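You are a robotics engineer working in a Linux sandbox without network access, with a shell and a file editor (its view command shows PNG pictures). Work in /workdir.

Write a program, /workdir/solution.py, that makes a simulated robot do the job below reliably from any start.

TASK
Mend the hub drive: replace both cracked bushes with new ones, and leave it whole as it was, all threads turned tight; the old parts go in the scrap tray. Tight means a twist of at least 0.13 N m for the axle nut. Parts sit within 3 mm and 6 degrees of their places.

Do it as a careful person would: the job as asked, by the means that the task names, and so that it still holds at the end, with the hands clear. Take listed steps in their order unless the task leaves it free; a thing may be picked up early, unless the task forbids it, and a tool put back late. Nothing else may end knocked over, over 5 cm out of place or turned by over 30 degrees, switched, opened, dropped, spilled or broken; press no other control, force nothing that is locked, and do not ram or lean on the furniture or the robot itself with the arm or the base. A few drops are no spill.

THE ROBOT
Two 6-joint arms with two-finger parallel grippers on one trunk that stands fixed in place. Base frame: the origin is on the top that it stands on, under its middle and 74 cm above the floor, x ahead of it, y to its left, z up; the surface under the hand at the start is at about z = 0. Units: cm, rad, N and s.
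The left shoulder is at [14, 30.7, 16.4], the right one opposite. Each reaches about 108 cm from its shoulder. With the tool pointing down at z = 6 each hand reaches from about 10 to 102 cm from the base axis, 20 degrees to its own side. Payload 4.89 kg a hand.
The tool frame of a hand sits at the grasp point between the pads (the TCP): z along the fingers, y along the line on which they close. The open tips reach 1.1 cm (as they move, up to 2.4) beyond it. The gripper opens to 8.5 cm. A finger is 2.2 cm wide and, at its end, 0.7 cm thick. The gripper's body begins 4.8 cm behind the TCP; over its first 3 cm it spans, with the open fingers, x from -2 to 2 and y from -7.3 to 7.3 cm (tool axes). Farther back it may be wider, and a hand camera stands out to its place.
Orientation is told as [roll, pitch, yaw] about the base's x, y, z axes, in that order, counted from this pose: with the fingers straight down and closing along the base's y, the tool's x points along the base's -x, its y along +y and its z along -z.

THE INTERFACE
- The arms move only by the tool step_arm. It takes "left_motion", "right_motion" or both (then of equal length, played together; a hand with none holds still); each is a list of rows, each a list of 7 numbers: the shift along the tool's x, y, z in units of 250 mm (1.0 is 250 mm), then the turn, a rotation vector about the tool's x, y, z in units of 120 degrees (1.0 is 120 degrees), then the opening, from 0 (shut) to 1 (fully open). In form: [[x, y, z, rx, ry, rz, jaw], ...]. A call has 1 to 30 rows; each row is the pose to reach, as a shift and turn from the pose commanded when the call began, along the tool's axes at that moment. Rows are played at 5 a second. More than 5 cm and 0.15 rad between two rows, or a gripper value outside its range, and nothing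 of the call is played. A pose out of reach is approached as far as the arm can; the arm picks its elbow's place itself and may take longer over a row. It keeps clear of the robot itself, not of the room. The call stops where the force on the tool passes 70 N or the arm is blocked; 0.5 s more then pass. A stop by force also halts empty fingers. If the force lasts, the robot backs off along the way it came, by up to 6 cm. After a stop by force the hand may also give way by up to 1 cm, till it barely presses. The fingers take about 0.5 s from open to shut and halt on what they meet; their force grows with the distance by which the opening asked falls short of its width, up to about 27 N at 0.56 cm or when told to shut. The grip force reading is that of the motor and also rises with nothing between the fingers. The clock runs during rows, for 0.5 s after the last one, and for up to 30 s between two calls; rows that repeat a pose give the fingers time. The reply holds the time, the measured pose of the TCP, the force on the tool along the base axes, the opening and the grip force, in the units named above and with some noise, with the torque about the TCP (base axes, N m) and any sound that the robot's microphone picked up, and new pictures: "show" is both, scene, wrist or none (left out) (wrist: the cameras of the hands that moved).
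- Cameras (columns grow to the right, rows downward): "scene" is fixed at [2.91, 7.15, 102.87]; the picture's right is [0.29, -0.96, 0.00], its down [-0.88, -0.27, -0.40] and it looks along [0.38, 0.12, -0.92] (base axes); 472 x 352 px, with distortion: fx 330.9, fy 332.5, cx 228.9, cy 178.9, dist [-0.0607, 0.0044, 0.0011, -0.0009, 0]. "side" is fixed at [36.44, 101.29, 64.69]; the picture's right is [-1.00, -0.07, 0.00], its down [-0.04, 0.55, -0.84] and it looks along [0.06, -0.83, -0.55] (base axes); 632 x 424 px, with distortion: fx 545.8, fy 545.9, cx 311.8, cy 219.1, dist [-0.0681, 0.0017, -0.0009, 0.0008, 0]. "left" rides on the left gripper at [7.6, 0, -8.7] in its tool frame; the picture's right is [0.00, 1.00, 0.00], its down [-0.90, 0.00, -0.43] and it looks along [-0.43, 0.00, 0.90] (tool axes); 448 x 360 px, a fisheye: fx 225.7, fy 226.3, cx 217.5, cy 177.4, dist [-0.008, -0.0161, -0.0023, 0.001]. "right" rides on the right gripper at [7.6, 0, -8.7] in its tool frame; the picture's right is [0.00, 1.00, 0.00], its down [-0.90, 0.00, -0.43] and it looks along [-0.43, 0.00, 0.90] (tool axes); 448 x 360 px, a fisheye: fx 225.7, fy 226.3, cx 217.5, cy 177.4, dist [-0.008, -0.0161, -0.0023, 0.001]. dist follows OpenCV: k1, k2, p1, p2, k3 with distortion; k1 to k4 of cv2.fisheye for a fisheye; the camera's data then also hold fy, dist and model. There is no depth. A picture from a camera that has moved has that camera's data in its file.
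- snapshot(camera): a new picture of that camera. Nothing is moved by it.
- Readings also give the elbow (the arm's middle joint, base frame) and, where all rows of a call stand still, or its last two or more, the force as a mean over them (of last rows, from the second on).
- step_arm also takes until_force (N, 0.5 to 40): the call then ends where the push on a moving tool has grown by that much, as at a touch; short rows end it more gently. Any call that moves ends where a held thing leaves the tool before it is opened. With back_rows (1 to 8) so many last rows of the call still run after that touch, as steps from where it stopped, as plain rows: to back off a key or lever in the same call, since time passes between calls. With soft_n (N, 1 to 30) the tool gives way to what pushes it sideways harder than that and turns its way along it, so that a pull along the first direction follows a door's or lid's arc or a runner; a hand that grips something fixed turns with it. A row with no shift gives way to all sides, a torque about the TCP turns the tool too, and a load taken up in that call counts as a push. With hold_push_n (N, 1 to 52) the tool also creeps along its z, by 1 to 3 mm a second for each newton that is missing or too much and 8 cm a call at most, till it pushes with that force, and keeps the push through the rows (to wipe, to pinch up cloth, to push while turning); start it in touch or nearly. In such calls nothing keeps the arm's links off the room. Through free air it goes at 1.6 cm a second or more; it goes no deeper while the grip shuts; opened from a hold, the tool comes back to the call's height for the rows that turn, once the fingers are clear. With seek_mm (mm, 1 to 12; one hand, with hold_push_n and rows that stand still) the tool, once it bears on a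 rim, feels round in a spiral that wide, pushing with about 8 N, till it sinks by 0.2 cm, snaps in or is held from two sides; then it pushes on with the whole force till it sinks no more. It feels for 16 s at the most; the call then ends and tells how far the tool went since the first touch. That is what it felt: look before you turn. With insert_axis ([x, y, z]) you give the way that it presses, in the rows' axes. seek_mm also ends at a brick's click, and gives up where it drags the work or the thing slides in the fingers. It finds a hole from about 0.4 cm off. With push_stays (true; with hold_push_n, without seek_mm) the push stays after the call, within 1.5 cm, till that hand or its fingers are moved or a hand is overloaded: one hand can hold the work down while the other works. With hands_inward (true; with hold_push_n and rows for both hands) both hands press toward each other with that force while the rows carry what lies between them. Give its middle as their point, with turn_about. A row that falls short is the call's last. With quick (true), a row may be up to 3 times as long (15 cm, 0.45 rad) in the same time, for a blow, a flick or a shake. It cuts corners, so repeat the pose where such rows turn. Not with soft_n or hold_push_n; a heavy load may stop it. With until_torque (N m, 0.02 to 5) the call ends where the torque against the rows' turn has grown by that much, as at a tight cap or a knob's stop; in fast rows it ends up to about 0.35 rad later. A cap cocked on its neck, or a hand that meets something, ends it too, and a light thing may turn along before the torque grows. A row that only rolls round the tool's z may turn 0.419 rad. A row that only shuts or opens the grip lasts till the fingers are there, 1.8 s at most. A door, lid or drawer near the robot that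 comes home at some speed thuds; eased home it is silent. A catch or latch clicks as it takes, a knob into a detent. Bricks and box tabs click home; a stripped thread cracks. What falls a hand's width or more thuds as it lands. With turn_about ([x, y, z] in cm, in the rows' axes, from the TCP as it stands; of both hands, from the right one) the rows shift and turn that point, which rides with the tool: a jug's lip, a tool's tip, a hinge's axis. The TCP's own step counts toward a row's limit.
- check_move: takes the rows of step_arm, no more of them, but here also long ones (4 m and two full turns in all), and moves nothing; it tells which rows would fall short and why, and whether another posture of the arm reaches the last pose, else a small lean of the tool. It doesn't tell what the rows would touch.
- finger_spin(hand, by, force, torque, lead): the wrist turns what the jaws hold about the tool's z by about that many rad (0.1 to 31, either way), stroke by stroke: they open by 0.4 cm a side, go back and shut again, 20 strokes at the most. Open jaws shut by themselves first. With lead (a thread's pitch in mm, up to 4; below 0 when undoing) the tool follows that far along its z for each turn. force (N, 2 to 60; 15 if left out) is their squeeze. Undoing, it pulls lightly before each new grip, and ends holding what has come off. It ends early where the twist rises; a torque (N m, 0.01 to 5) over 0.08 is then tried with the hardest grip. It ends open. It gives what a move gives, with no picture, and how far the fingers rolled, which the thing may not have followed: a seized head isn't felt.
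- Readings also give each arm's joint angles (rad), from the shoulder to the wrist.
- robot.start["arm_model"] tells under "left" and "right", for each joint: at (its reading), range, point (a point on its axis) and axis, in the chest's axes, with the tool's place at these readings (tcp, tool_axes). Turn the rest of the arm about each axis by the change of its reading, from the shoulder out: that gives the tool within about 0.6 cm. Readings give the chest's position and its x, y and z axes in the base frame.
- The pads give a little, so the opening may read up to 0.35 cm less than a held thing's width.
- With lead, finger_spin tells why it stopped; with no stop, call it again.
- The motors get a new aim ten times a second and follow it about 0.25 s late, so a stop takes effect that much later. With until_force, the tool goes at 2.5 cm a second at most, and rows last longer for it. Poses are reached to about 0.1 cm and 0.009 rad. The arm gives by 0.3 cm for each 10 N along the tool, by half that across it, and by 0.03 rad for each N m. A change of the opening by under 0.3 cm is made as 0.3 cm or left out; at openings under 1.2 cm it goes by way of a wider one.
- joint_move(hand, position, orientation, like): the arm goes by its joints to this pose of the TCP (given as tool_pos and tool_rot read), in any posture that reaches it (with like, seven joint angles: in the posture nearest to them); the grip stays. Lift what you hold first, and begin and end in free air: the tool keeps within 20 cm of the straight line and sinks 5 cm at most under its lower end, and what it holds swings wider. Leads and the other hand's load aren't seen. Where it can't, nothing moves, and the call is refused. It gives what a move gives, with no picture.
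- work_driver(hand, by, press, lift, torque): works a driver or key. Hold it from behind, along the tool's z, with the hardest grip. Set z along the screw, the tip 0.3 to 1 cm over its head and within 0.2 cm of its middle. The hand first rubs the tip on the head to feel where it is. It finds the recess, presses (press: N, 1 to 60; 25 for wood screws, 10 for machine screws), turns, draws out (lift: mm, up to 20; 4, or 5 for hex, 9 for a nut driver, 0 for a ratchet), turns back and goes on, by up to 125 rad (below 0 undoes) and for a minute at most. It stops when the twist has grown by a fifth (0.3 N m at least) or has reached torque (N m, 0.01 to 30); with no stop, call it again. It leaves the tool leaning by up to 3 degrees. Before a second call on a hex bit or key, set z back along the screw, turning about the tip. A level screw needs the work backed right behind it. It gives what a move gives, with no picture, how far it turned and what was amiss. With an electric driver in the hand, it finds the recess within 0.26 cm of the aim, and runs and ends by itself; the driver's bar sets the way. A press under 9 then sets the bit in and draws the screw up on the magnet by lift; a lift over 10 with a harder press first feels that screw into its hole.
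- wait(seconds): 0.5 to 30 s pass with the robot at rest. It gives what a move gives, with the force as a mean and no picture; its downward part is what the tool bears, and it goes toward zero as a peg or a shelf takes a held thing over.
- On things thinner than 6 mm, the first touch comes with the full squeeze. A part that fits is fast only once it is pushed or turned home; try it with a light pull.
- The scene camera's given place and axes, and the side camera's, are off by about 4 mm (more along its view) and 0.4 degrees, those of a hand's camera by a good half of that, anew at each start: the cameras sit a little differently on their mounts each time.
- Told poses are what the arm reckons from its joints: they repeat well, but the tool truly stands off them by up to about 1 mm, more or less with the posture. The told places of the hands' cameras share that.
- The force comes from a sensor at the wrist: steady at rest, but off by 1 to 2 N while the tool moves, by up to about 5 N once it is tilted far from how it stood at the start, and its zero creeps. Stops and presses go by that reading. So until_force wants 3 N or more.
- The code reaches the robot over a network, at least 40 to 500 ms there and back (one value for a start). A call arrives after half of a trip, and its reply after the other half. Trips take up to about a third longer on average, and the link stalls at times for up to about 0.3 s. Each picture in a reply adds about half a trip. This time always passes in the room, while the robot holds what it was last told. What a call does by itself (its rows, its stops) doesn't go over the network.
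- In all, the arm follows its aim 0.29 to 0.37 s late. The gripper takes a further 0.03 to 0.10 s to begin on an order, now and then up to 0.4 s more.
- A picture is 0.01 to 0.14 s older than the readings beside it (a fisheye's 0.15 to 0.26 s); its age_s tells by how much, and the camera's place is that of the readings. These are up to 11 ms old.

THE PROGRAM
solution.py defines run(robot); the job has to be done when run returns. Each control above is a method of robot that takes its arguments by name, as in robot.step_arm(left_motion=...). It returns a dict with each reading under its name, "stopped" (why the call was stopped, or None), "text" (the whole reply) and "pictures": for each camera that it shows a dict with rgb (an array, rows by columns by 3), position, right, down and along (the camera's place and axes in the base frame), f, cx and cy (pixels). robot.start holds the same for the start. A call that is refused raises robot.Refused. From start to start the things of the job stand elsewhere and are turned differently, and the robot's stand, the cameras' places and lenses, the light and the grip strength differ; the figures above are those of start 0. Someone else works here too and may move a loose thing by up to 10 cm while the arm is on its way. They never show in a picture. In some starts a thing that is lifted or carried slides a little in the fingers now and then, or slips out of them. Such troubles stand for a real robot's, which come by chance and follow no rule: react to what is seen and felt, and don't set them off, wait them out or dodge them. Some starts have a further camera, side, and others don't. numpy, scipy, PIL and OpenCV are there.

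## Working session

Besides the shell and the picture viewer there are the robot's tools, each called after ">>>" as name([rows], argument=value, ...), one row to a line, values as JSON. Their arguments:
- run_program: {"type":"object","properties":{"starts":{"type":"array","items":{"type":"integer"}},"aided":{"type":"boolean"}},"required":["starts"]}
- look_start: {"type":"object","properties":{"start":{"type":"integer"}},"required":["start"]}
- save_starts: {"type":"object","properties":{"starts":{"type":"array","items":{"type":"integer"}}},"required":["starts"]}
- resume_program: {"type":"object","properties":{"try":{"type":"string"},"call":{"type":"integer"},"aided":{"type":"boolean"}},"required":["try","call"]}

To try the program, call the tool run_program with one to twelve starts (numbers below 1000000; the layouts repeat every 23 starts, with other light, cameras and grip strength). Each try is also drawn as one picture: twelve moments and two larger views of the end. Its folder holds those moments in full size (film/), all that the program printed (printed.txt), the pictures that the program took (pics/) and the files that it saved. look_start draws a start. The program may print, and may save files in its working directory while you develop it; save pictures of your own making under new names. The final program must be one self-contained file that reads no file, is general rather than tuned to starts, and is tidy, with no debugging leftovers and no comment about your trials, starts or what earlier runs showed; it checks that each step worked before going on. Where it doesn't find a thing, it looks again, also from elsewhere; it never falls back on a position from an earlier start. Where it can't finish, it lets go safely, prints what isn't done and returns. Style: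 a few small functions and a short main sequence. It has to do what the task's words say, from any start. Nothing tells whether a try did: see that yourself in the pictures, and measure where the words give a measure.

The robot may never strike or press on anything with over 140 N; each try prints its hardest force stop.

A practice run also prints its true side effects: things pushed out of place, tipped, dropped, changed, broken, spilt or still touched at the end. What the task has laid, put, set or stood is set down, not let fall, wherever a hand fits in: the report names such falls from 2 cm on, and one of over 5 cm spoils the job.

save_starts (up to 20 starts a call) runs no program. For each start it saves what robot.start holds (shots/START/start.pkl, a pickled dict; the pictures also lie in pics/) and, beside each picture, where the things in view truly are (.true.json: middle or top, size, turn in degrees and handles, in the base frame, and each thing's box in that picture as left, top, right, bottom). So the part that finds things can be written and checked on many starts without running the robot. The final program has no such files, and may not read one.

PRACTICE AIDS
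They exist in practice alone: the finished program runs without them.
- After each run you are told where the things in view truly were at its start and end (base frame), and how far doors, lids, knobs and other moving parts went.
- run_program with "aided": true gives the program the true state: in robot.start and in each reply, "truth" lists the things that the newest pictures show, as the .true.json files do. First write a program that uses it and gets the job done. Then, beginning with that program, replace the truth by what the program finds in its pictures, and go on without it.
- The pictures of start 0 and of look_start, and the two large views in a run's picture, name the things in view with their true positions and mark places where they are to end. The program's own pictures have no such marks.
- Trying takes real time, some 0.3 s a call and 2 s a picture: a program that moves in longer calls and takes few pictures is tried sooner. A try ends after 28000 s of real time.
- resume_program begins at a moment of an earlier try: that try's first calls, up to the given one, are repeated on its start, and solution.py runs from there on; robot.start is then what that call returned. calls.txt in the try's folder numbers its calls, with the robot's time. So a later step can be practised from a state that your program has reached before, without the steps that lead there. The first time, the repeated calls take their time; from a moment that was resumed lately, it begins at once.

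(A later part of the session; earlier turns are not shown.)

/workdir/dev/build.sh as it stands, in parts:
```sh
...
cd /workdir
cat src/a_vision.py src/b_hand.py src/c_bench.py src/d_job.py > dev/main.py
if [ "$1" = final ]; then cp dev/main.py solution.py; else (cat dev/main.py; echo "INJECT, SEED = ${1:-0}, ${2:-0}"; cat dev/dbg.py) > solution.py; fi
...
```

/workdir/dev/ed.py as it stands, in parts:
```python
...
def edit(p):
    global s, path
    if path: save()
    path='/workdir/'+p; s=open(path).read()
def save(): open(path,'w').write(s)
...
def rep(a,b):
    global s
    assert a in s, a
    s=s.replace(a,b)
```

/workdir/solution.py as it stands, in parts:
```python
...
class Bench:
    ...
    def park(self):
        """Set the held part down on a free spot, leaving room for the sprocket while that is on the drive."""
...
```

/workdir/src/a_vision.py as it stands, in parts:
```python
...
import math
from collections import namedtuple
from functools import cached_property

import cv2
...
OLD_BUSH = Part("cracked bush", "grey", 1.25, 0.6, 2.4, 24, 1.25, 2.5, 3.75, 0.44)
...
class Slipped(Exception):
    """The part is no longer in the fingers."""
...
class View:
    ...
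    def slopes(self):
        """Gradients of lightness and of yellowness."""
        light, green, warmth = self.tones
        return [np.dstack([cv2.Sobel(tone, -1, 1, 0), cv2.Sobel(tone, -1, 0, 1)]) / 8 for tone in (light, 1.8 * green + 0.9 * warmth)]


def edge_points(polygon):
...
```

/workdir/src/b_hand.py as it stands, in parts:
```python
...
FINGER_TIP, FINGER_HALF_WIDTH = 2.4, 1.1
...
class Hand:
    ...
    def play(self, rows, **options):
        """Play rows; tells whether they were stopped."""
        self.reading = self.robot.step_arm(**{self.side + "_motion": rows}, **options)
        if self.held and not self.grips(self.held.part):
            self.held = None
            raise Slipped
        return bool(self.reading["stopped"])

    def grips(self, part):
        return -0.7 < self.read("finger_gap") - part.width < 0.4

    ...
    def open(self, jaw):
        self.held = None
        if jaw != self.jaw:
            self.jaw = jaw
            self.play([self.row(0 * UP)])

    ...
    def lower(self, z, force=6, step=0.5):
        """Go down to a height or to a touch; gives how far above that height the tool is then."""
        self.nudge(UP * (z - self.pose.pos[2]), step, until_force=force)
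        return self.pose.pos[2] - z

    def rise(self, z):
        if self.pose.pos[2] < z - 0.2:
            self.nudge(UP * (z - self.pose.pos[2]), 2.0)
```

```bash
cd /workdir && cat src/d_job.py
```

```text
# ---------------------------------------------------------------- the job

HEX = math.pi / 3
STROKE = 5 * HEX
TIGHT = 0.24
NEARBY = np.stack(np.meshgrid(np.linspace(-0.4, 0.4, 41), np.linspace(-0.4, 0.4, 41), 0.0), -1).reshape(-1, 3)


class Job(Bench):
    """The steps of the repair."""

    def make_room(self):
        """Fold the left arm up out of the way, which also swings its shoulder back from the bench."""
        left = Hand(self.hand.robot, "left")
        self.hand.rise(38)
        self.hand.move(Pose(np.array([38.0, -18, 38]), 0.0, 0.0))
        left.rise(48)
        for pos in ((42.0, 42, 58), (36.0, 27, 60), (28.0, 10, 66)):
            left.move(Pose(np.array(pos), 0.0, 0.0))
        if left.pose.pos[2] < 56:
            raise Trouble("the left arm doesn't get out of the way")

    def find_drive(self):
        for aside in ASIDE:
            self.survey(aside)
            found = [measure(view, SPROCKET, point, SPROCKET_SEAT, 3.5)
                     for view in self.views for point in sightings(view, SPROCKET, SPROCKET_SEAT)]
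            if any(score > SURE and self.calibrate(place) for place, score in sorted(found, key=lambda item: -item[1])):
                return
        raise Trouble("the hub drive isn't to be seen")

    def calibrate(self, place):
        """Look at the sprocket from four sides, and fit the axle's place and the camera's mount to that."""
        self.axis, shots = at(place.middle, 0.0), []
        yaw = nearest_turn(place.yaw, 0.0, math.pi / 2)
        trials = [Place(place.middle + rise * UP, yaw, False) for rise in np.linspace(-1.2, 1.2, 9)]
        for side, height in ((0, 27), (2, 17), (1, 17), (0, 17), (-1, 17)):
            self.travel(Pose(self.axis + 3.5 * heading(side * math.pi / 2), side * math.pi / 2, 0.0), height)
            view = self.look()
            seen, score = fit(view, SPROCKET, trials, 1.5)
            if score < SURE:
                return False
            pixels = [view.project(point) + match(view, [outline], 4)[0] for point, outline in sprocket_marks(view, seen)]
            shots.append((view.picture, np.array(pixels)))

        def errors(guess):
            points = np.vstack([pin_circle(guess[6:], guess[8], SPROCKET_SEAT + BOLT_RISE), at(guess[6:], SPACER_SEAT)])
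            misses = [View(picture, guess[:6]).project(points) - pixels for picture, pixels in shots]
            return np.concatenate([*np.reshape(misses, (-1, 2)), guess[:3] * 0.75, guess[3:6] * 37])

        result = least_squares(errors, [*np.zeros(6), *self.axis[:2], yaw], loss="soft_l1", f_scale=0.3)
        if np.median(abs(result.fun)) > 0.5:
            return False
        self.mount, self.axis, self.hub_yaw = result.x[:6], at(result.x[6:], 0.0), result.x[8]
        return True

    def reach_onto_drive(self, part, point, foot, yaw):
        """Come down around a part on the drive, as far as the fingers get, and take hold of it."""
        hand, pose = self.hand, Pose(at(point, foot + part.hold), yaw, 0.0)
        hand.rise(self.travel_height())
        hand.open(part.jaw)
        self.travel(pose)
        if hand.lower(pose.pos[2]) > 0.3:
            hand.rise(hand.pose.pos[2] + 0.4)
        hand.settle(at(point, hand.pose.pos[2]))
        return self.take_hold(part, self.place_in_hand(part))

    def place_in_hand(self, part):
        return Place(self.hand.pose.pos - UP * (part.hold - part.height / 2), self.hub_yaw, False)

    def wrist_range(self):
        middle = self.mid_yaw(self.axis)
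        return middle - STROKE / 2, middle + STROKE / 2

    def regrip_nut(self, yaw):
        """Open, turn the hand by whole flats to about `yaw` and grip again."""
        hand = self.hand
        hand.open(0.34)
        hand.roll(nearest_turn(0.0, yaw - hand.pose.yaw, HEX))
        if not hand.shut_on(NUT):
            raise Trouble("the fingers miss the axle nut")

    def unscrew_nut(self):
        """Turn the nut stroke by stroke till it follows a light pull."""
        hand, (low, high) = self.hand, self.wrist_range()
        if not self.reach_onto_drive(NUT, self.axis, NUT_SEAT, nearest_turn(self.hub_yaw, low + HEX / 2, HEX)):
            raise Trouble("the fingers miss the axle nut")
        turns, hand.held = 0.0, None
        while turns < 13:
            turn = high - hand.pose.yaw
            turns += turn / (2 * math.pi)
            height = NUT_SEAT + NUT.hold + min(turns * THREAD_PITCH, 0.75)
            hand.roll(turn, height - hand.pose.pos[2])
            if turns > 6.8:
                if not hand.nudge(UP, 0.1, until_force=5) or not hand.grips(NUT):
                    return self.take_hold(NUT, self.place_in_hand(NUT)._replace(yaw=hand.pose.yaw))
                hand.nudge(UP * (height - hand.pose.pos[2]))
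            self.regrip_nut(low)
        raise Trouble("the axle nut doesn't come off")

    def take_off(self, part, point, foot, put_away):
        """Lift a part off the drive and put it away. If it slips, take it from where it has fallen."""
        hand, over_seat = self.hand, True
        for _ in range(6):
            try:
                if hand.held or over_seat and self.reach_onto_drive(part, point, foot, self.yaw_at(point)):
                    if hand.nudge(UP * max(self.travel_height() - hand.pose.pos[2], 0.5), 0.4, until_force=35):
                        hand.held = None
                        raise Trouble(f"the {part.name} is stuck")
                    self.sprocket_on &= part is not SPROCKET
                else:
                    self.fetch(part)
                return put_away()
            except Slipped:
                self.note_fall(part)
                over_seat = apart(hand.pose.pos, point) < 6
        raise Trouble(f"the {part.name} keeps slipping")

    def yaw_at(self, point):
        """A yaw for the hand over a seat; at a pocket, the fingers stand between the neighbouring bushes."""
        if apart(point, self.axis) < 1:
            return nearest_turn(self.hand.pose.yaw, self.mid_yaw(self.axis), math.pi)
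        return nearest_turn(math.atan2(*(point - self.axis)[1::-1]), self.mid_yaw(self.axis), math.pi)

    def strip_drive(self):
        self.unscrew_nut()
        for part, foot in ((NUT, NUT_SEAT + 0.75), (SPACER, SPACER_SEAT), (SPROCKET, SPROCKET_SEAT)):
            self.take_off(part, self.axis, foot, self.park)

    def find_cracked(self):
        """The pockets of the two cracked bushes, which are grey where sound ones are black."""
        pockets, shades = pin_circle(self.axis, self.hub_yaw, BUSH_TOP), []
        self.hand.open(1.0)
        for yaw in np.array([0, 1, 2, -1]) * math.pi / 2:
            self.travel(Pose(self.axis + 5 * heading(yaw), yaw, 0.0), 19)
            view = self.look()
            light = view.tones[0]
            shades.append([np.median(view.sample(light, ring(pocket, 0.95)))
                           - np.median(view.sample(light, ring(at(pocket, HUB_TOP), 1.9))) for pocket in pockets])
            order = np.argsort(np.mean(shades, 0))
            if len(shades) > 1 and np.diff(np.mean(shades, 0)[order])[1] > 0.3:
                return pockets[order[2:]]
        raise Trouble("two cracked bushes can't be told from the sound ones")

    def spot_in_tray(self):
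        """A free spot, counted from the tray's middle, and the pose that sets the held bush down there."""
        middle, length = self.tray
        for offset in np.outer((2.5, -2.5, 1.2, -1.2), length):
            if all(apart(offset, taken) > 3.2 for taken in self.scrap):
                poses = [self.holding_pose(middle + offset, TRAY_FLOOR, yaw) for yaw in YAWS]
                if pose := self.best_pose(poses, OLD_BUSH.jaw, self.heights()):
                    return offset, pose
        raise Trouble("there is no spot within reach in the scrap tray")

    def lay_in_tray(self):
        for _ in range(6):
            middle, length = self.tray = self.tray or self.find_tray()
            offset, pose = self.spot_in_tray()
            self.travel(pose)
            self.tray = tray_in(self.look()) or self.find_tray()
            if apart(self.tray[0], middle) < 1 and abs(self.tray[1] @ length) > 0.95:
                self.travel(pose)
                if self.set_down(pose.pos[2]):
                    return self.scrap.append(offset)
                self.bumps.append(pose)
        raise Trouble("the cracked bush can't be set into the tray")

    def scrap_bush(self, pocket):
        """Take a cracked bush out and set it into the tray. A lost one doesn't hold up the rest."""
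        try:
            self.take_off(OLD_BUSH, pocket, BUSH_SEAT + 0.1, self.lay_in_tray)
        except Lost as lost:
            middle, _ = self.find_tray()
            strays = self.rummage(OLD_BUSH, middle, TRAY_FLOOR)
            self.scrap += [place.middle - middle for place in strays]
            if not strays:
                print(f"Not done: one cracked bush isn't in the scrap tray; {lost}.")

    def has_slid(self):
        """Look at the held part: allow for a small shift in the fingers, and tell of a large one."""
        hand, held = self.hand, self.hand.held
        place = Place(hand.pose.pos + hand.axes @ held.offset, hand.pose.yaw + held.spin, False)
        seen, score = fit(self.look(), held.part, [place], 0.6)
        shift = hand.axes[:, 0] @ (seen.middle - place.middle)
        hand.held = held._replace(offset=held.offset + (0.7 * shift, 0, 0))
        return abs(shift) > 0.3 or score < LIKELY

    def bring(self, part, point, rim, yaw_for):
        """Fetch a part and bring it over a point of the drive; gives the pose in which it touches height `rim`."""
        self.fetch(part)
        yaw = yaw_for(self.hand.held)
        self.travel(self.holding_pose(point, rim, yaw))
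        return None if self.has_slid() else self.holding_pose(point, rim, yaw)

    def feel_in(self, pose, depth, force=7):
        """Work the held part down by `depth` from `pose`; where it is stopped, try the likeliest points nearby."""
        hand = self.hand
        if hand.lower(pose.pos[2] + 0.3, force) > 0.2:
            return False
        points = pose.pos + NEARBY @ frame(pose.yaw, 0.0).T
        doubt = np.sum((NEARBY / (0.18, 0.11, 1)) ** 2, axis=1)
        for _ in range(16):
            hand.settle(at(points[doubt.argmin()], hand.pose.pos[2]))
            if hand.lower(pose.pos[2] - depth, force, step=0.1) < 0.22:
                return True
            away = np.linalg.norm((points - hand.pose.pos)[:, :2], axis=1)
            doubt += 2.5 * np.exp(-(away / 0.07) ** 2) + (away / 0.2) ** 2 * (hand.pose.pos[2] < pose.pos[2] - 0.8)
            hand.rise(hand.pose.pos[2] + 0.45)
        return False

    def fit_part(self, part, point, rim, foot, yaw_for, seat):
        """Bring a part and seat it, anew if it slides, slips or doesn't go in."""
        for _ in range(8):
            try:
                pose = self.bring(part, point, rim, yaw_for)
                if pose and seat(pose):
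                    return
            except Slipped:
                self.note_fall(part)
            if self.hand.held or apart(self.hand.pose.pos, point) < 3:
                self.take_off(part, point, foot, self.park)
        raise Trouble(f"the {part.name} doesn't go into its place")

    def press_home(self, pocket):
        """Press on a bush with the shut fingers; tells whether it comes down to its height."""
        hand = self.hand
        hand.open(OLD_BUSH.jaw)
        hand.rise(BUSH_TOP + 1.5 + FINGER_TIP)
        hand.open(0.0)
        hand.nudge(at(pocket - hand.pose.pos, 0.0))
        home = any(hand.lower(BUSH_TOP + FINGER_TIP - 0.9, force, step=0.15) < 1.05 for force in (14, 25, 38))
        hand.rise(self.travel_height())
        return home

    def swap_bushes(self):
        pockets = self.find_cracked()
        for pocket in pockets:
            self.scrap_bush(pocket)
        for pocket in pockets:
            self.fit_part(NEW_BUSH, pocket, HUB_TOP, BUSH_SEAT + 0.7, lambda held: self.yaw_at(pocket),
                          lambda pose: self.feel_in(pose, 0.6) and self.press_home(pocket))
            self.views = []

    def fit_sprocket(self):
        hand = self.hand

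        def yaw(held):
            straight = nearest_turn(self.hub_yaw - held.spin, self.mid_yaw(self.axis), 2 * math.pi)
            return straight if self.wrist_allows(Pose(self.axis, straight, 0.0)) else nearest_turn(straight, 0.8, math.pi)

        def seat(pose):
            if not self.feel_in(pose, 2.5, 8):
                return False
            home = pose.pos[2] - (AXLE_TOP - 1.8 - SPROCKET_SEAT)
            for turn in (0.0, 0.02, -0.04, 0.06, -0.08):
                hand.roll(turn)
                if any(hand.lower(home - 0.5, 8, step=0.15) < 0.7 for _ in range(2)):
                    hand.open(SPROCKET.jaw)
                    self.sprocket_on = True
                    return True
                hand.rise(home + 1.8)
            return False

        self.fit_part(SPROCKET, self.axis, AXLE_TOP - 1.8, SPROCKET_SEAT, yaw, seat)

    def fit_spacer(self):
        def seat(pose):
            return self.feel_in(pose, 1.9) and self.set_down(pose.pos[2] - AXLE_TOP + SPACER_SEAT, 0.3)

        self.fit_part(SPACER, self.axis, AXLE_TOP, SPACER_SEAT, lambda held: self.yaw_at(self.axis), seat)

    def fit_nut(self):
        high = self.wrist_range()[1]
        self.fit_part(NUT, self.axis, AXLE_TOP, NUT_SEAT + 0.75, lambda held: high, lambda pose: self.feel_in(pose, 0.7, 6))

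    def screw_nut(self):
        hand, (low, high) = self.hand, self.wrist_range()
        turns = 0.0
        self.regrip_nut(high)
        while turns < 11:
            start = hand.pose
            sink = min(THREAD_PITCH * STROKE / (2 * math.pi), start.pos[2] - NUT_SEAT - NUT.hold)
            stopped = hand.roll(low - start.yaw, -sink, 0.18, until_torque=0.08)
            turns += (start.yaw - hand.pose.yaw) / (2 * math.pi)
            self.regrip_nut(high)
            if stopped and self.tighten():
                if turns < 5.5:
                    raise Trouble("the axle nut binds before it is down")
                return hand.open(NUT.jaw)
        raise Trouble("the axle nut doesn't get tight")

    def tighten(self):
        hand = self.hand
        hand.open(0.34)
        slack = hand.read("ft_torque")[2]
        hand.shut_on(NUT)
        for _ in range(25):
            hand.roll(-0.03)
            if abs(hand.read("ft_torque")[2] - slack) > TIGHT:
                return True
        return False

    def build_drive(self):
        self.fit_sprocket()
        self.fit_spacer()
        self.fit_nut()
        self.screw_nut()

    def withdraw(self):
        """Set down what is still held and lift the hand clear."""
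        try:
            if self.hand.held:
                self.park()
        except (Trouble, Slipped):
            self.hand.lower(FINGER_TIP)
        self.hand.open(max(self.hand.jaw, OLD_BUSH.jaw))
        self.hand.rise(30)


def run(robot):
    job = Job(robot)
    steps = [job.make_room, job.find_drive, job.strip_drive, job.swap_bushes, job.build_drive]
    try:
        while steps:
            steps[0]()
            steps.pop(0)
    except (Trouble, Slipped, robot.Refused) as trouble:
        print(f"Stopped: {trouble}. Not done:", ", ".join(step.__name__.replace("_", " ") for step in steps))
    job.withdraw()
```

```bash
cd /workdir && cp -r src dev/src_035 && PYTHONPATH=dev:$PYTHONPATH python - <<'EOF'
from ed import *
edit('src/b_hand.py')
rep('''        if self.held and not self.grips(self.held.part):
            self.held = None
            raise Slipped
''','''        if self.held and not self.grips(self.held.part):
            part, self.held = self.held.part, None
            raise Slipped(f"the {part.name} has slipped from the fingers")
''')
save()
edit('src/a_vision.py')
rep('''from collections import namedtuple
''','''from collections import namedtuple
from contextlib import suppress
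''')
rep('''        return [np.dstack([cv2.Sobel(tone, -1, 1, 0), cv2.Sobel(tone, -1, 0, 1)]) / 8 for tone in (light, 1.8 * green + 0.9 * warmth)]
''','''        return [np.dstack([cv2.Sobel(tone, -1, 1, 0), cv2.Sobel(tone, -1, 0, 1)]) / 8
                for tone in (light, 1.8 * green + 0.9 * warmth)]
''')
save()
edit('src/d_job.py')
rep('''        try:
            if self.hand.held:
                self.park()
        except (Trouble, Slipped):
            self.hand.lower(FINGER_TIP)
        self.hand.open(max(self.hand.jaw, OLD_BUSH.jaw))
        self.hand.rise(30)
''','''        hand = self.hand
        with suppress(Trouble, Slipped, hand.robot.Refused):
            if hand.held:
                self.park()
        with suppress(Slipped):
            if hand.held:
                hand.lower(FINGER_TIP)
        hand.open(max(hand.jaw, OLD_BUSH.jaw))
        hand.rise(30)
''')
save()
EOF
dev/build.sh final && awk 'length > 130 {print FILENAME": "FNR": "length}' solution.py; python -m pyflakes solution.py 2>/dev/null; grep -n "truth\|open(\"\|print(" solution.py
```

```text
1035 dev/main.py
solution.py: 604: 133
solution.py: 628: 135
881:                print(f"Not done: one cracked bush isn't in the scrap tray; {lost}.")
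1034:        print(f"Stopped: {trouble}. Not done:", ", ".join(step.__name__.replace("_", " ") for step in steps))
```

>>> run_program(starts=[200,201,202,203,204,205,206,207,208,209,210,211])

```text
start 200: the program ran to its end; ended at 674 s after 301 calls; force stops 0; side effects: none; picture: runs/036_start200/film.png
truly, at the start (base frame, cm): new bush middle [20.9, -14.7, 1.2], turned 68.0 degrees; new bush middle [20.6, -6.9, 1.2], turned -125.0 degrees; chain sprocket middle [31.5, 8.0, 9.5], turned -90.0 degrees; axle spacer middle [31.5, 8.0, 11.9], turned -90.0 degrees; axle nut middle [31.5, 8.0, 13.2], turned -90.0 degrees; scrap top [23.0, 22.1, 0.4], turned -85.0 degrees; leaflet middle [56.8, 6.5, 13.3], turned -92.0 degrees
truly, at the end (base frame, cm): new bush middle [34.0, 10.5, 7.9], turned 114.0 degrees; new bush middle [34.1, 5.5, 7.9], turned -81.0 degrees; chain sprocket middle [31.5, 8.0, 9.5], turned -90.0 degrees; axle spacer middle [31.4, 8.0, 11.9], turned -105.0 degrees; axle nut middle [31.5, 8.0, 13.2], turned -128.0 degrees; cracked bush middle [22.6, 24.3, 1.6], turned -109.0 degrees; cracked bush middle [23.3, 19.6, 1.6], turned -49.0 degrees; scrap top [23.0, 22.1, 0.4], turned -85.0 degrees; leaflet middle [56.8, 6.5, 13.3], turned -92.0 degrees; scrap tray middle [23.0, 22.1, 1.8], turned -85.0 degrees

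start 201: the program ran to its end; ended at 663 s after 363 calls; force stops 0; side effects: none; picture: runs/036_start201/film.png
truly, at the start (base frame, cm): new bush middle [20.3, -26.7, 1.2], turned -86.0 degrees; new bush middle [23.2, -15.3, 1.2], turned -29.0 degrees; chain sprocket middle [31.5, 3.0, 9.5], turned -90.0 degrees; axle spacer middle [31.5, 3.0, 11.9], turned -90.0 degrees; axle nut middle [31.5, 3.0, 13.2], turned -90.0 degrees; scrap top [16.1, -4.1, 0.4], turned 101.0 degrees; leaflet middle [58.6, 16.7, 13.3], turned -94.0 degrees
truly, at the end (base frame, cm): new bush middle [34.1, 5.5, 7.9], turned -105.0 degrees; new bush middle [34.1, 0.5, 7.9], turned 0.0 degrees; chain sprocket middle [31.5, 3.0, 9.5], turned -90.0 degrees; axle spacer middle [31.5, 2.9, 11.9], turned -76.0 degrees; axle nut middle [31.5, 3.0, 13.2], turned 49.0 degrees; cracked bush middle [15.5, -1.7, 1.6], turned -109.0 degrees; cracked bush middle [16.7, -6.4, 1.6], turned -34.0 degrees; scrap top [16.1, -4.1, 0.4], turned 101.0 degrees; scrap tray middle [16.1, -4.1, 1.8], turned 101.0 degrees; leaflet middle [58.6, 16.7, 13.3], turned -94.0 degrees

start 202: the program ran to its end; ended at 631 s after 320 calls; force stops 0; side effects: none; picture: runs/036_start202/film.png
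truly, at the start (base frame, cm): new bush middle [20.9, -11.7, 1.2], turned 105.0 degrees; new bush middle [39.2, -16.3, 1.2], turned 161.0 degrees; chain sprocket middle [31.5, 13.0, 9.5], turned -90.0 degrees; axle spacer middle [31.5, 13.0, 11.9], turned -90.0 degrees; axle nut middle [31.5, 13.0, 13.2], turned -90.0 degrees; scrap top [18.6, 15.8, 0.4], turned -77.0 degrees; leaflet middle [60.1, 6.7, 13.3], turned -101.0 degrees
truly, at the end (base frame, cm): new bush middle [34.1, 10.5, 7.9], turned 135.0 degrees; new bush middle [34.0, 15.5, 7.9], turned -153.0 degrees; chain sprocket middle [31.5, 13.0, 9.5], turned -90.0 degrees; axle spacer middle [31.4, 13.0, 11.9], turned -120.0 degrees; axle nut middle [31.5, 13.0, 13.2], turned -6.0 degrees; cracked bush middle [17.8, 18.1, 1.6], turned -124.0 degrees; cracked bush middle [19.2, 13.5, 1.6], turned -34.0 degrees; scrap top [18.6, 15.8, 0.4], turned -77.0 degrees; scrap tray middle [18.6, 15.8, 1.8], turned -77.0 degrees; leaflet middle [60.1, 6.7, 13.3], turned -101.0 degrees

start 203: the program ran to its end; ended at 581 s after 300 calls; force stops 0; side effects: none; picture: runs/036_start203/film.png
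truly, at the start (base frame, cm): new bush middle [18.3, -18.6, 1.2], turned -35.0 degrees; new bush middle [25.8, -9.2, 1.2], turned -3.0 degrees; chain sprocket middle [31.5, 8.0, 9.5], turned -90.0 degrees; axle spacer middle [31.5, 8.0, 11.9], turned -90.0 degrees; axle nut middle [31.5, 8.0, 13.2], turned -90.0 degrees; scrap top [20.4, 24.0, 0.4], turned -106.0 degrees; leaflet middle [55.7, 0.6, 13.3], turned -82.0 degrees
truly, at the end (base frame, cm): new bush middle [34.1, 10.5, 7.9], turned 10.0 degrees; new bush middle [34.1, 5.4, 7.9], turned 72.0 degrees; chain sprocket middle [31.5, 8.0, 9.5], turned -90.0 degrees; axle spacer middle [31.5, 8.0, 11.9], turned -91.0 degrees; axle nut middle [31.5, 8.0, 13.2], turned 170.0 degrees; cracked bush middle [21.2, 26.3, 1.6], turned -139.0 degrees; cracked bush middle [19.9, 21.7, 1.6], turned -79.0 degrees; scrap top [20.4, 24.0, 0.4], turned -106.0 degrees; leaflet middle [55.7, 0.6, 13.3], turned -82.0 degrees; scrap tray middle [20.4, 24.0, 1.8], turned -106.0 degrees

start 204: the program ran to its end; ended at 725 s after 328 calls; force stops 0; side effects: none; picture: runs/036_start204/film.png
truly, at the start (base frame, cm): new bush middle [35.9, -18.0, 1.2], turned 89.0 degrees; new bush middle [45.4, -1.9, 1.2], turned -175.0 degrees; chain sprocket middle [31.5, 3.0, 9.5], turned -90.0 degrees; axle spacer middle [31.5, 3.0, 11.9], turned -90.0 degrees; axle nut middle [31.5, 3.0, 13.2], turned -90.0 degrees; scrap top [18.0, 22.0, 0.4], turned -112.0 degrees; leaflet middle [62.5, 11.8, 13.3], turned -85.0 degrees
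truly, at the end (base frame, cm): new bush middle [34.0, 0.5, 7.9], turned -136.0 degrees; new bush middle [34.0, 5.6, 7.9], turned 179.0 degrees; chain sprocket middle [31.5, 3.0, 9.5], turned -90.0 degrees; axle spacer middle [31.4, 3.0, 11.9], turned -118.0 degrees; axle nut middle [31.5, 3.0, 13.2], turned -132.0 degrees; cracked bush middle [17.2, 19.7, 1.6], turned 176.0 degrees; cracked bush middle [19.1, 24.2, 1.6], turned -79.0 degrees; scrap top [18.0, 22.0, 0.4], turned -112.0 degrees; scrap tray middle [18.0, 22.0, 1.8], turned -112.0 degrees; leaflet middle [62.5, 11.8, 13.3], turned -85.0 degrees

start 205: the program ran to its end; ended at 662 s after 303 calls; force stops 0; side effects: none; picture: runs/036_start205/film.png
truly, at the start (base frame, cm): new bush middle [21.4, 0.3, 1.2], turned -91.0 degrees; new bush middle [32.9, -16.3, 1.2], turned -97.0 degrees; new bush middle [29.0, 0.5, 7.9], turned -90.0 degrees; chain sprocket middle [31.5, 3.0, 9.5], turned -90.0 degrees; axle spacer middle [31.5, 3.0, 11.9], turned -90.0 degrees; axle nut middle [31.5, 3.0, 13.2], turned -90.0 degrees; scrap top [30.7, 22.5, 0.4], turned -90.0 degrees; leaflet middle [58.3, 13.6, 13.3], turned -108.0 degrees; scrap tray middle [30.7, 22.5, 1.8], turned -90.0 degrees
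truly, at the end (base frame, cm): new bush middle [34.1, 0.5, 7.9], turned 29.0 degrees; new bush middle [34.0, 5.6, 7.9], turned -52.0 degrees; new bush middle [29.0, 0.5, 7.9], turned -90.0 degrees; chain sprocket middle [31.5, 3.1, 9.5], turned -90.0 degrees; axle spacer middle [31.4, 3.0, 11.9], turned -120.0 degrees; axle nut middle [31.5, 3.0, 13.2], turned -13.0 degrees; cracked bush middle [30.4, 24.9, 1.6], turned -109.0 degrees; cracked bush middle [30.5, 20.0, 1.6], turned -79.0 degrees; scrap top [30.7, 22.5, 0.4], turned -90.0 degrees; scrap tray middle [30.7, 22.5, 1.8], turned -90.0 degrees; leaflet middle [58.3, 13.6, 13.3], turned -108.0 degrees

start 206: the program ran to its end; ended at 422 s after 189 calls; force stops 0; side effects: none; picture: runs/036_start206/film.png
truly, at the start (base frame, cm): new bush middle [35.7, -19.6, 1.2], turned 116.0 degrees; new bush middle [42.6, 11.6, 1.2], turned -155.0 degrees; chain sprocket middle [31.5, 8.0, 9.5], turned -90.0 degrees; axle spacer middle [31.5, 8.0, 11.9], turned -90.0 degrees; axle nut middle [31.5, 8.0, 13.2], turned -90.0 degrees; scrap top [28.0, 23.1, 0.4], turned -98.0 degrees; leaflet middle [64.0, 20.6, 13.3], turned -90.0 degrees; scrap tray middle [28.0, 23.1, 1.8], turned -98.0 degrees
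truly, at the end (base frame, cm): new bush middle [35.7, -19.6, 1.2], turned 116.0 degrees; new bush middle [19.3, 4.5, 2.5], turned -109.0 degrees; chain sprocket middle [31.5, 8.0, 9.5], turned -90.0 degrees; axle spacer middle [31.5, 8.0, 11.9], turned -90.0 degrees; axle nut middle [19.4, 4.4, 0.7], turned -79.0 degrees; scrap top [28.0, 23.1, 0.4], turned -98.0 degrees; scrap tray middle [28.0, 23.1, 1.8], turned -98.0 degrees; leaflet middle [64.0, 20.6, 13.3], turned -90.0 degrees
Stopped: no axle nut is to be found where it can be taken up. Not done: strip drive, swap bushes, build drive

start 207: the program ran to its end; ended at 707 s after 366 calls; force stops 0; side effects: none; picture: runs/036_start207/film.png
truly, at the start (base frame, cm): new bush middle [30.5, 18.5, 1.2], turned -96.0 degrees; new bush middle [18.3, 2.8, 1.2], turned -157.0 degrees; chain sprocket middle [31.5, 8.0, 9.5], turned -90.0 degrees; axle spacer middle [31.5, 8.0, 11.9], turned -90.0 degrees; axle nut middle [31.5, 8.0, 13.2], turned -90.0 degrees; scrap top [30.7, 29.4, 0.4], turned -103.0 degrees; leaflet middle [58.8, 9.2, 13.3], turned -86.0 degrees
truly, at the end (base frame, cm): new bush middle [34.1, 5.5, 7.9], turned 129.0 degrees; new bush middle [34.0, 10.6, 7.9], turned -112.0 degrees; chain sprocket middle [31.5, 8.0, 9.5], turned -90.0 degrees; axle spacer middle [31.4, 8.0, 11.9], turned -75.0 degrees; axle nut middle [31.5, 8.0, 13.2], turned -8.0 degrees; cracked bush middle [31.1, 31.8, 1.6], turned -124.0 degrees; cracked bush middle [30.3, 26.9, 1.6], turned -79.0 degrees; scrap top [30.7, 29.4, 0.4], turned -103.0 degrees; leaflet middle [58.8, 9.2, 13.3], turned -86.0 degrees; scrap tray middle [30.7, 29.4, 1.8], turned -103.0 degrees

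start 208: the program ran to its end; ended at 663 s after 321 calls; force stops 0; side effects: none; picture: runs/036_start208/film.png
truly, at the start (base frame, cm): new bush middle [22.4, -8.3, 1.2], turned 107.0 degrees; new bush middle [36.6, 3.0, 1.2], turned -161.0 degrees; chain sprocket middle [31.5, 18.0, 9.5], turned -90.0 degrees; axle spacer middle [31.5, 18.0, 11.9], turned -90.0 degrees; axle nut middle [31.5, 18.0, 13.2], turned -90.0 degrees; scrap top [11.1, 13.9, 0.4], turned -47.0 degrees; leaflet middle [56.8, 9.2, 13.3], turned -102.0 degrees
truly, at the end (base frame, cm): new bush middle [34.1, 20.6, 7.9], turned 152.0 degrees; new bush middle [34.0, 15.5, 7.9], turned -148.0 degrees; chain sprocket middle [31.5, 18.0, 9.5], turned -90.0 degrees; axle spacer middle [31.5, 17.9, 11.9], turned -61.0 degrees; axle nut middle [31.5, 18.0, 13.2], turned 117.0 degrees; cracked bush middle [9.1, 15.8, 1.6], turned -94.0 degrees; cracked bush middle [12.9, 12.1, 1.6], turned -19.0 degrees; scrap top [11.1, 13.9, 0.4], turned -47.0 degrees; leaflet middle [56.8, 9.2, 13.3], turned -102.0 degrees; scrap tray middle [11.1, 13.9, 1.8], turned -47.0 degrees

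start 209: the program ran to its end; ended at 626 s after 312 calls; force stops 0; side effects: none; picture: runs/036_start209/film.png
truly, at the start (base frame, cm): new bush middle [36.7, -6.8, 1.2], turned -92.0 degrees; new bush middle [18.0, 5.1, 1.2], turned -32.0 degrees; chain sprocket middle [31.5, 8.0, 9.5], turned -90.0 degrees; axle spacer middle [31.5, 8.0, 11.9], turned -90.0 degrees; axle nut middle [31.5, 8.0, 13.2], turned -90.0 degrees; scrap top [25.0, 24.6, 0.4], turned -121.0 degrees; leaflet middle [55.0, 5.8, 13.3], turned -76.0 degrees; scrap tray middle [25.0, 24.6, 1.8], turned -121.0 degrees
truly, at the end (base frame, cm): new bush middle [34.1, 10.5, 7.9], turned -47.0 degrees; new bush middle [34.0, 5.4, 7.9], turned 58.0 degrees; chain sprocket middle [31.5, 8.0, 9.5], turned -90.0 degrees; axle spacer middle [31.5, 8.0, 11.9], turned -105.0 degrees; axle nut middle [31.5, 8.0, 13.2], turned -127.0 degrees; cracked bush middle [26.3, 26.4, 1.6], turned -4.0 degrees; cracked bush middle [23.8, 22.5, 1.6], turned -64.0 degrees; scrap top [25.0, 24.6, 0.4], turned -121.0 degrees; leaflet middle [55.0, 5.8, 13.3], turned -76.0 degrees; scrap tray middle [25.0, 24.6, 1.8], turned -121.0 degrees

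start 210: the program ran to its end; ended at 603 s after 302 calls; force stops 0; side effects: none; picture: runs/036_start210/film.png
truly, at the start (base frame, cm): new bush middle [43.7, -1.8, 1.2], turned -179.0 degrees; new bush middle [33.4, -9.9, 1.2], turned 125.0 degrees; chain sprocket middle [31.5, 3.0, 9.5], turned -90.0 degrees; axle spacer middle [31.5, 3.0, 11.9], turned -90.0 degrees; axle nut middle [31.5, 3.0, 13.2], turned -90.0 degrees; scrap top [34.5, 23.3, 0.4], turned -114.0 degrees; leaflet middle [60.9, 0.7, 13.3], turned -80.0 degrees
truly, at the end (base frame, cm): new bush middle [34.1, 0.5, 7.9], turned -60.0 degrees; new bush middle [34.0, 5.6, 7.9], turned 177.0 degrees; chain sprocket middle [31.5, 3.0, 9.5], turned -90.0 degrees; axle spacer middle [31.5, 2.9, 11.9], turned -91.0 degrees; axle nut middle [31.5, 3.0, 13.2], turned 48.0 degrees; cracked bush middle [35.3, 25.4, 1.6], turned -154.0 degrees; cracked bush middle [33.5, 21.1, 1.6], turned -94.0 degrees; scrap top [34.5, 23.3, 0.4], turned -114.0 degrees; scrap tray middle [34.5, 23.3, 1.8], turned -114.0 degrees; leaflet middle [60.9, 0.7, 13.3], turned -80.0 degrees

start 211: the program ran to its end; ended at 701 s after 343 calls; force stops 0; side effects: none; picture: runs/036_start211/film.png
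truly, at the start (base frame, cm): new bush middle [26.4, -9.2, 1.2], turned 168.0 degrees; new bush middle [26.2, -4.1, 1.2], turned 72.0 degrees; chain sprocket middle [31.5, 13.0, 9.5], turned -90.0 degrees; axle spacer middle [31.5, 13.0, 11.9], turned -90.0 degrees; axle nut middle [31.5, 13.0, 13.2], turned -90.0 degrees; scrap top [36.1, 28.7, 0.4], turned -74.0 degrees; leaflet middle [60.4, 4.3, 13.3], turned -88.0 degrees; scrap tray middle [36.1, 28.7, 1.8], turned -74.0 degrees
truly, at the end (base frame, cm): new bush middle [34.0, 15.6, 7.9], turned -149.0 degrees; new bush middle [34.1, 10.4, 7.9], turned 119.0 degrees; chain sprocket middle [31.5, 13.0, 9.5], turned -90.0 degrees; axle spacer middle [31.4, 13.0, 11.9], turned -78.0 degrees; axle nut middle [31.5, 13.0, 13.2], turned -124.0 degrees; cracked bush middle [35.1, 30.9, 1.6], turned -139.0 degrees; cracked bush middle [37.0, 26.4, 1.6], turned -49.0 degrees; scrap top [36.1, 28.7, 0.4], turned -74.0 degrees; scrap tray middle [36.1, 28.7, 1.8], turned -74.0 degrees; leaflet middle [60.4, 4.3, 13.3], turned -88.0 degrees
```

View /workdir/runs/036_start206/film.png

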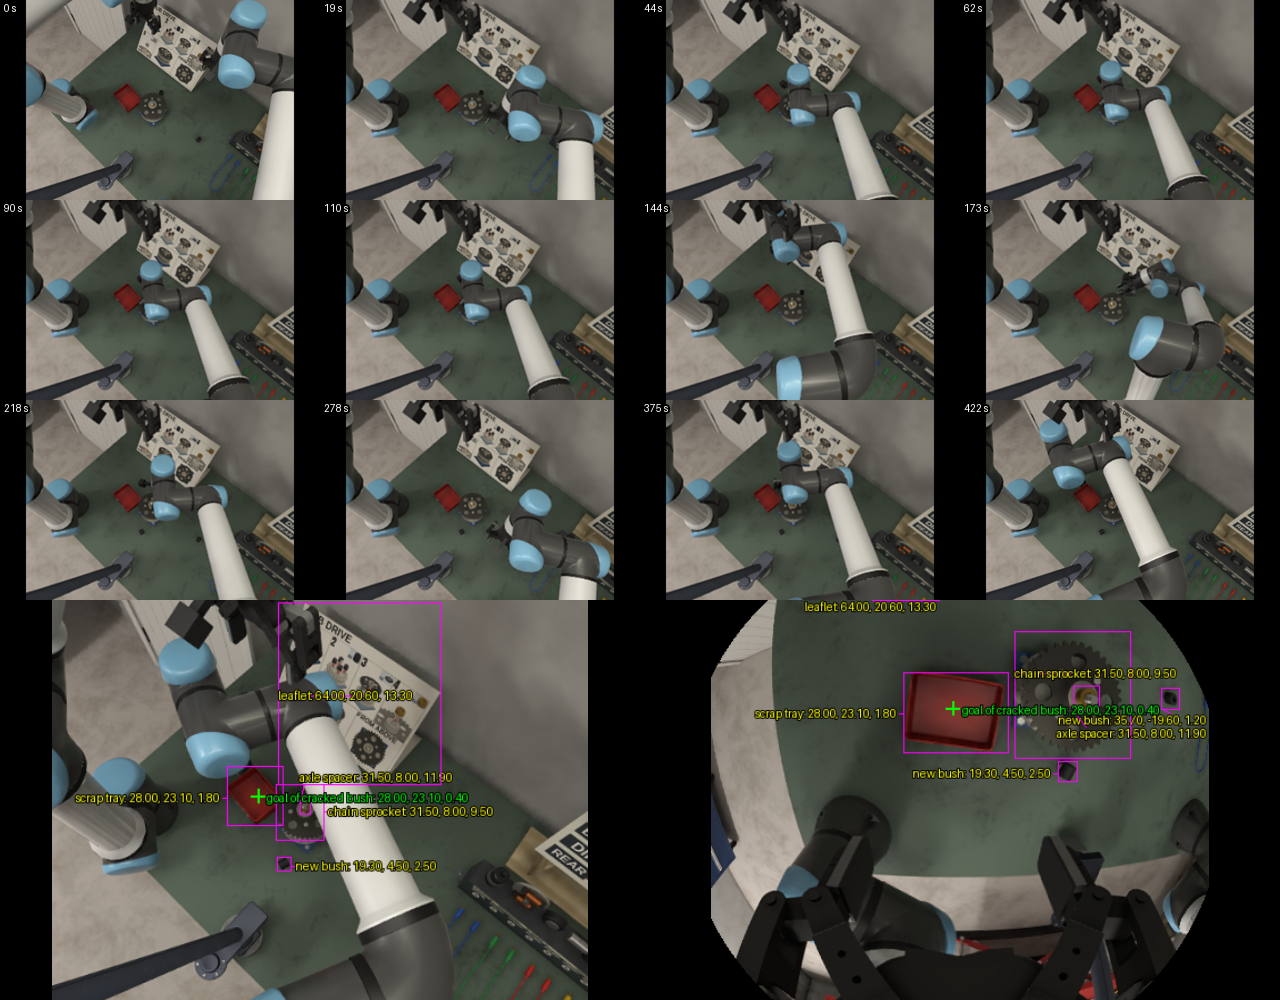

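```bash
cd /workdir && ls runs/036_start206 runs/036_start206/pics | head -80; cat runs/036_start206/calls.txt | awk '{printf "%s | ", $0} NR%4==0 {print ""}' | head -70; cat dev/dbg.py; cat dev/calls.sh
```

```text
runs/036_start206:
calls.txt
film
film.png
pics
printed.txt
solution.py

runs/036_start206/pics:
000_left.json
000_left.png
000_right.json
000_right.png
000_scene.json
000_scene.png
000_side.json
000_side.png
009_right.json
009_right.png
011_right.json
011_right.png
013_right.json
013_right.png
016_right.json
016_right.png
019_right.json
019_right.png
023_right.json
023_right.png
026_right.json
026_right.png
028_right.json
028_right.png
031_right.json
031_right.png
092_right.json
092_right.png
099_right.json
099_right.png
101_right.json
101_right.png
103_right.json
103_right.png
105_right.json
105_right.png
110_right.json
110_right.png
115_right.json
115_right.png
131_right.json
131_right.png
136_right.json
136_right.png
138_right.json
138_right.png
140_right.json
140_right.png
142_right.json
142_right.png
145_right.json
145_right.png
147_right.json
147_right.png
149_right.json
149_right.png
153_right.json
153_right.png
155_right.json
155_right.png
157_right.json
157_right.png
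162_right.json
162_right.png
164_right.json
164_right.png
166_right.json
166_right.png
169_right.json
169_right.png
171_right.json
1 1.7 s step_arm | 2 4.1 s step_arm | 3 6.2 s step_arm | 4 8.1 s step_arm | 
5 10.3 s step_arm | 6 11.8 s step_arm | 7 11.9 s snapshot | 8 14.7 s step_arm | 
9 14.8 s snapshot | 10 16.6 s step_arm | 11 16.7 s snapshot | 12 19.1 s step_arm | 
13 19.2 s snapshot | 14 25.3 s step_arm | 15 25.3 s snapshot | 16 30.9 s step_arm | 
17 32.4 s step_arm | 18 32.5 s snapshot | 19 36.3 s step_arm | 20 36.4 s snapshot | 
21 40.2 s step_arm | 22 40.3 s snapshot | 23 44.1 s step_arm | 24 44.2 s snapshot | 
25 45.8 s step_arm | 26 47.6 s step_arm | 27 49.5 s step_arm | 28 50.6 s step_arm | 
29 51.8 s step_arm | 30 52.9 s step_arm | 31 54.0 s step_arm | 32 57.4 s step_arm | 
33 58.9 s step_arm | 34 62.4 s step_arm | 35 63.6 s step_arm | 36 67.1 s step_arm | 
37 68.2 s step_arm | 38 71.8 s step_arm | 39 72.9 s step_arm | 40 76.4 s step_arm | 
41 77.6 s step_arm | 42 81.1 s step_arm | 43 82.2 s step_arm | 44 85.8 s step_arm | 
45 86.9 s step_arm | 46 90.4 s step_arm | 47 91.5 s step_arm | 48 95.1 s step_arm | 
49 96.2 s step_arm | 50 99.8 s step_arm | 51 100.9 s step_arm | 52 104.4 s step_arm | 
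53 105.5 s step_arm | 54 109.1 s step_arm | 55 110.2 s step_arm | 56 113.7 s step_arm | 
57 114.9 s step_arm | 58 118.4 s step_arm | 59 119.6 s step_arm | 60 123.1 s step_arm | 
61 124.2 s step_arm | 62 127.8 s step_arm | 63 128.9 s step_arm | 64 132.4 s step_arm | 
65 135.6 s step_arm | 66 136.9 s step_arm | 67 137.0 s check_move | 68 138.6 s step_arm | 
69 138.8 s check_move | 70 140.5 s step_arm | 71 141.6 s step_arm | 72 141.7 s snapshot | 
73 144.2 s step_arm | 74 145.5 s step_arm | 75 150.8 s step_arm | 76 152.4 s step_arm | 
77 152.5 s snapshot | 78 155.1 s step_arm | 79 155.2 s snapshot | 80 157.0 s step_arm | 
81 157.1 s snapshot | 82 159.5 s step_arm | 83 159.5 s snapshot | 84 160.3 s check_move | 
85 163.1 s step_arm | 86 164.6 s step_arm | 87 164.7 s snapshot | 88 164.9 s check_move | 
89 167.7 s step_arm | 90 173.2 s step_arm | 91 173.3 s snapshot | 92 174.6 s step_arm | 
93 176.9 s step_arm | 94 178.0 s step_arm | 95 178.2 s check_move | 96 180.7 s step_arm | 
97 183.6 s step_arm | 98 190.0 s step_arm | 99 192.6 s step_arm | 100 193.8 s step_arm | 
101 195.1 s step_arm | 102 195.2 s check_move | 103 197.5 s step_arm | 104 200.3 s step_arm | 
105 200.3 s snapshot | 106 202.8 s step_arm | 107 204.2 s step_arm | 108 206.9 s step_arm | 
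109 207.0 s snapshot | 110 209.8 s step_arm | 111 209.8 s snapshot | 112 211.7 s step_arm | 
113 211.7 s snapshot | 114 214.2 s step_arm | 115 214.2 s snapshot | 116 218.1 s step_arm | 
117 218.2 s snapshot | 118 222.6 s step_arm | 119 222.7 s snapshot | 120 227.1 s step_arm | 
121 227.2 s snapshot | 122 242.1 s step_arm | 123 244.8 s step_arm | 124 244.9 s snapshot | 
125 249.3 s step_arm | 126 249.4 s snapshot | 127 253.8 s step_arm | 128 253.9 s snapshot | 
129 263.7 s step_arm | 130 269.0 s step_arm | 131 270.6 s step_arm | 132 270.6 s snapshot | 
133 273.4 s step_arm | 134 273.5 s snapshot | 135 275.3 s step_arm | 136 275.4 s snapshot | 
137 277.8 s step_arm | 138 277.9 s snapshot | 139 282.0 s step_arm | 140 282.1 s snapshot | 
141 286.5 s step_arm | 142 286.5 s snapshot | 143 291.0 s step_arm | 144 291.0 s snapshot | 
145 312.3 s step_arm | 146 315.1 s step_arm | 147 315.1 s snapshot | 148 319.6 s step_arm | 
149 319.6 s snapshot | 150 324.1 s step_arm | 151 324.1 s snapshot | 152 334.5 s step_arm | 
153 339.8 s step_arm | 154 341.4 s step_arm | 155 341.4 s snapshot | 156 344.1 s step_arm | 
157 344.1 s snapshot | 158 345.9 s step_arm | 159 346.0 s snapshot | 160 348.6 s step_arm | 
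161 348.6 s snapshot | 162 350.0 s check_move | 163 352.9 s step_arm | 164 354.2 s step_arm | 
165 354.3 s snapshot | 166 354.9 s check_move | 167 355.0 s check_move | 168 358.1 s step_arm | 
169 361.3 s step_arm | 170 361.4 s check_move | 171 363.0 s step_arm | 172 365.7 s step_arm | 
173 365.8 s snapshot | 174 367.5 s step_arm | 175 368.8 s step_arm | 176 370.8 s step_arm | 
177 370.8 s snapshot | 178 375.3 s step_arm | 179 375.4 s snapshot | 180 379.8 s step_arm | 
181 379.9 s snapshot | 182 398.2 s step_arm | 183 400.9 s step_arm | 184 401.0 s snapshot | 
185 405.4 s step_arm | 186 405.5 s snapshot | 187 409.9 s step_arm | 188 410.0 s snapshot | 
189 421.6 s step_arm | 

# ======== development logging (not part of the final program)
import functools, pickle as _pickle, traceback as _tb
_run = run
_S = {"depth": 0, "t": 0.0, "truth": [], "n": 0, "log": [], "job": None}
np.set_printoptions(precision=2, suppress=True, linewidth=200)
def _f(v):
    if isinstance(v, Part): return v.name
    if isinstance(v, (Pose, Place, Held)): return type(v).__name__[:2] + "(" + ",".join(_f(x) for x in v) + ")"
    if isinstance(v, (float, np.floating)): return f"{v:.2f}"
    if isinstance(v, np.ndarray): return str(v) if v.size < 10 else "arr"
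    if isinstance(v, (list, tuple)): return "[" + ",".join(_f(x) for x in v[:5]) + "]"
    if isinstance(v, View): return "view"
    if callable(v): return "fn"
    return str(v)
def _log(*a):
    _S["log"].append(f"{_S['n']:4d} {_S['t']:5.0f} " + " " * _S["depth"] + " ".join(str(x) for x in a))
def _trace(owner, name):
    fn = getattr(owner, name) if owner else globals()[name]
    @functools.wraps(fn)
    def w(*a, **k):
        args = a[1:] if owner else a
        if owner: _log(">", name, *[_f(x) for x in args])
        _S["depth"] += 1
        try:
            r = fn(*a, **k)
        except BaseException as e:
            _S["depth"] -= 1; _log("!", name, type(e).__name__, e); raise
        _S["depth"] -= 1
        if r is not None: _log("<", name, _f(r))
        return r
    if owner and isinstance(vars(owner).get(name), staticmethod): w = staticmethod(w)
    setattr(owner, name, w) if owner else globals().__setitem__(name, w)
for _n in "survey best_pose seen rummage look_down reach_for pick take_hold park set_down fetch".split(): _trace(Bench, _n)
for _n in [n for n, v in vars(Job).items() if callable(v) and n not in ("__init__", "wrist_range", "yaw_at", "place_in_hand", "regrip_nut")]: _trace(Job, _n)
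_trace(None, "tray_in")
_fit = fit
def fit(view, part, places, reach):
    r = _fit(view, part, places, reach)
    import sys
    if sys._getframe(1).f_code.co_name in ("reach_for", "has_slid"): _log("fit", part.name, _f(r), "from", _f(places[len(places) // 2]))
    return r
_NAMES = ("new bush", "cracked bush", "axle nut", "axle spacer", "chain sprocket", "scrap tray")
class _Proxy:
    def __init__(self, robot): self._r = robot; self.start = robot.start; self.Refused = robot.Refused; self.prev = {}; self.rng = np.random.default_rng(int(abs(sum(robot.start['right_tool_pos'])) * 100 + robot.start['pictures']['right']['f'] * 100) + SEED)
    def __getattr__(self, name):
        fn = getattr(self._r, name)
        def call(**k):
            _S["n"] += 1
            held = _S["job"].hand.held
            if INJECT and name == "step_arm" and held and "right_motion" in k and held.part is not SPROCKET:
                rows = k["right_motion"]
                if len(rows) > 3 and self.rng.random() < INJECT * (len(rows) * 0.3 if "until_force" in k else 2.5 * len(rows)):
                    i = int(self.rng.integers(1, len(rows) - 1))
                    gap = held.part.width / 8.5 + 0.12
                    _log("INJECT", held.part.name, i, len(rows))
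                    last = rows[i + 1]
                    k["right_motion"] = rows[:i] + [rows[i][:6] + [gap]] + [last[:6] + [gap]] * 2
                    k["right_motion"] = k["right_motion"][:30]
                    fn(**k)
                    k = {"right_motion": [[0.0] * 7]}
            r = fn(**k)
            _S["t"] = r.get("time_s", _S["t"])
            if name == "step_arm":
                s = "right" if "right_motion" in k else "left"
                extra = {a: b for a, b in k.items() if "motion" not in a}
                other = [f"{a}={b}" for a, b in r.items() if "sound" in a or "heard" in a]
                _log(".", s[0], r[s + "_tool_pos"], r[s + "_tool_rot"], "F", r[s + "_wrist_force"], "Tz", r[s + "_ft_torque"][2], "gap", r[s + "_finger_gap"], extra or "", ("STOP " + r["stopped"][:110]) if r["stopped"] else "", *other)
            elif name == "check_move":
                if "short" in r["text"]: _log(". check", r["text"][:110])
            elif name == "snapshot":
                _log(". PIC", _S["n"])
                now = {(t["name"], tuple(t["centre"]), t["yaw"], t["tilt"]) for t in r.get("truth") or [] if t["name"] in _NAMES}
                for t in sorted(now - set(self.prev)): _log(". TRUE", *t)
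                self.prev = now | set(self.prev)
            return r
        return call
_init = Job.__init__
def _init2(self, robot): _S["job"] = self; _init(self, robot)
Job.__init__ = _init2
def run(robot):
    try:
        _run(_Proxy(robot))
    except Exception:
        print(_tb.format_exc()[-150:]); _log(_tb.format_exc())
    j = _S["job"]
    _log("mount", list(np.round(j.mount, 5)), "axis", j.axis, j.hub_yaw)
    open("log.txt", "w").write("\n".join(_S["log"]) + "\n")
    _pickle.dump(dict(mount=j.mount, axis=j.axis, yaw=j.hub_yaw, clear=j.clear), open("state.pkl", "wb"))
    print("injected", sum("INJECT" in l for l in _S["log"]), "slips", sum("left the tool" in l for l in _S["log"]))
#!/bin/bash
awk -v a=$2 -v b=$3 '$1>=a && $1<=b' runs/$1/log.txt | grep -v "best_pose \[" | sed 's/STOP stopped in row/ST/; s/(right hand): the force on the tool changed.*//; s/(right hand): the held thing left.*/LEFT/; s/{.until_force.: \([0-9]*\)}/uf\1/; s/  */ /g' | cut -c1-${4:-170}
```

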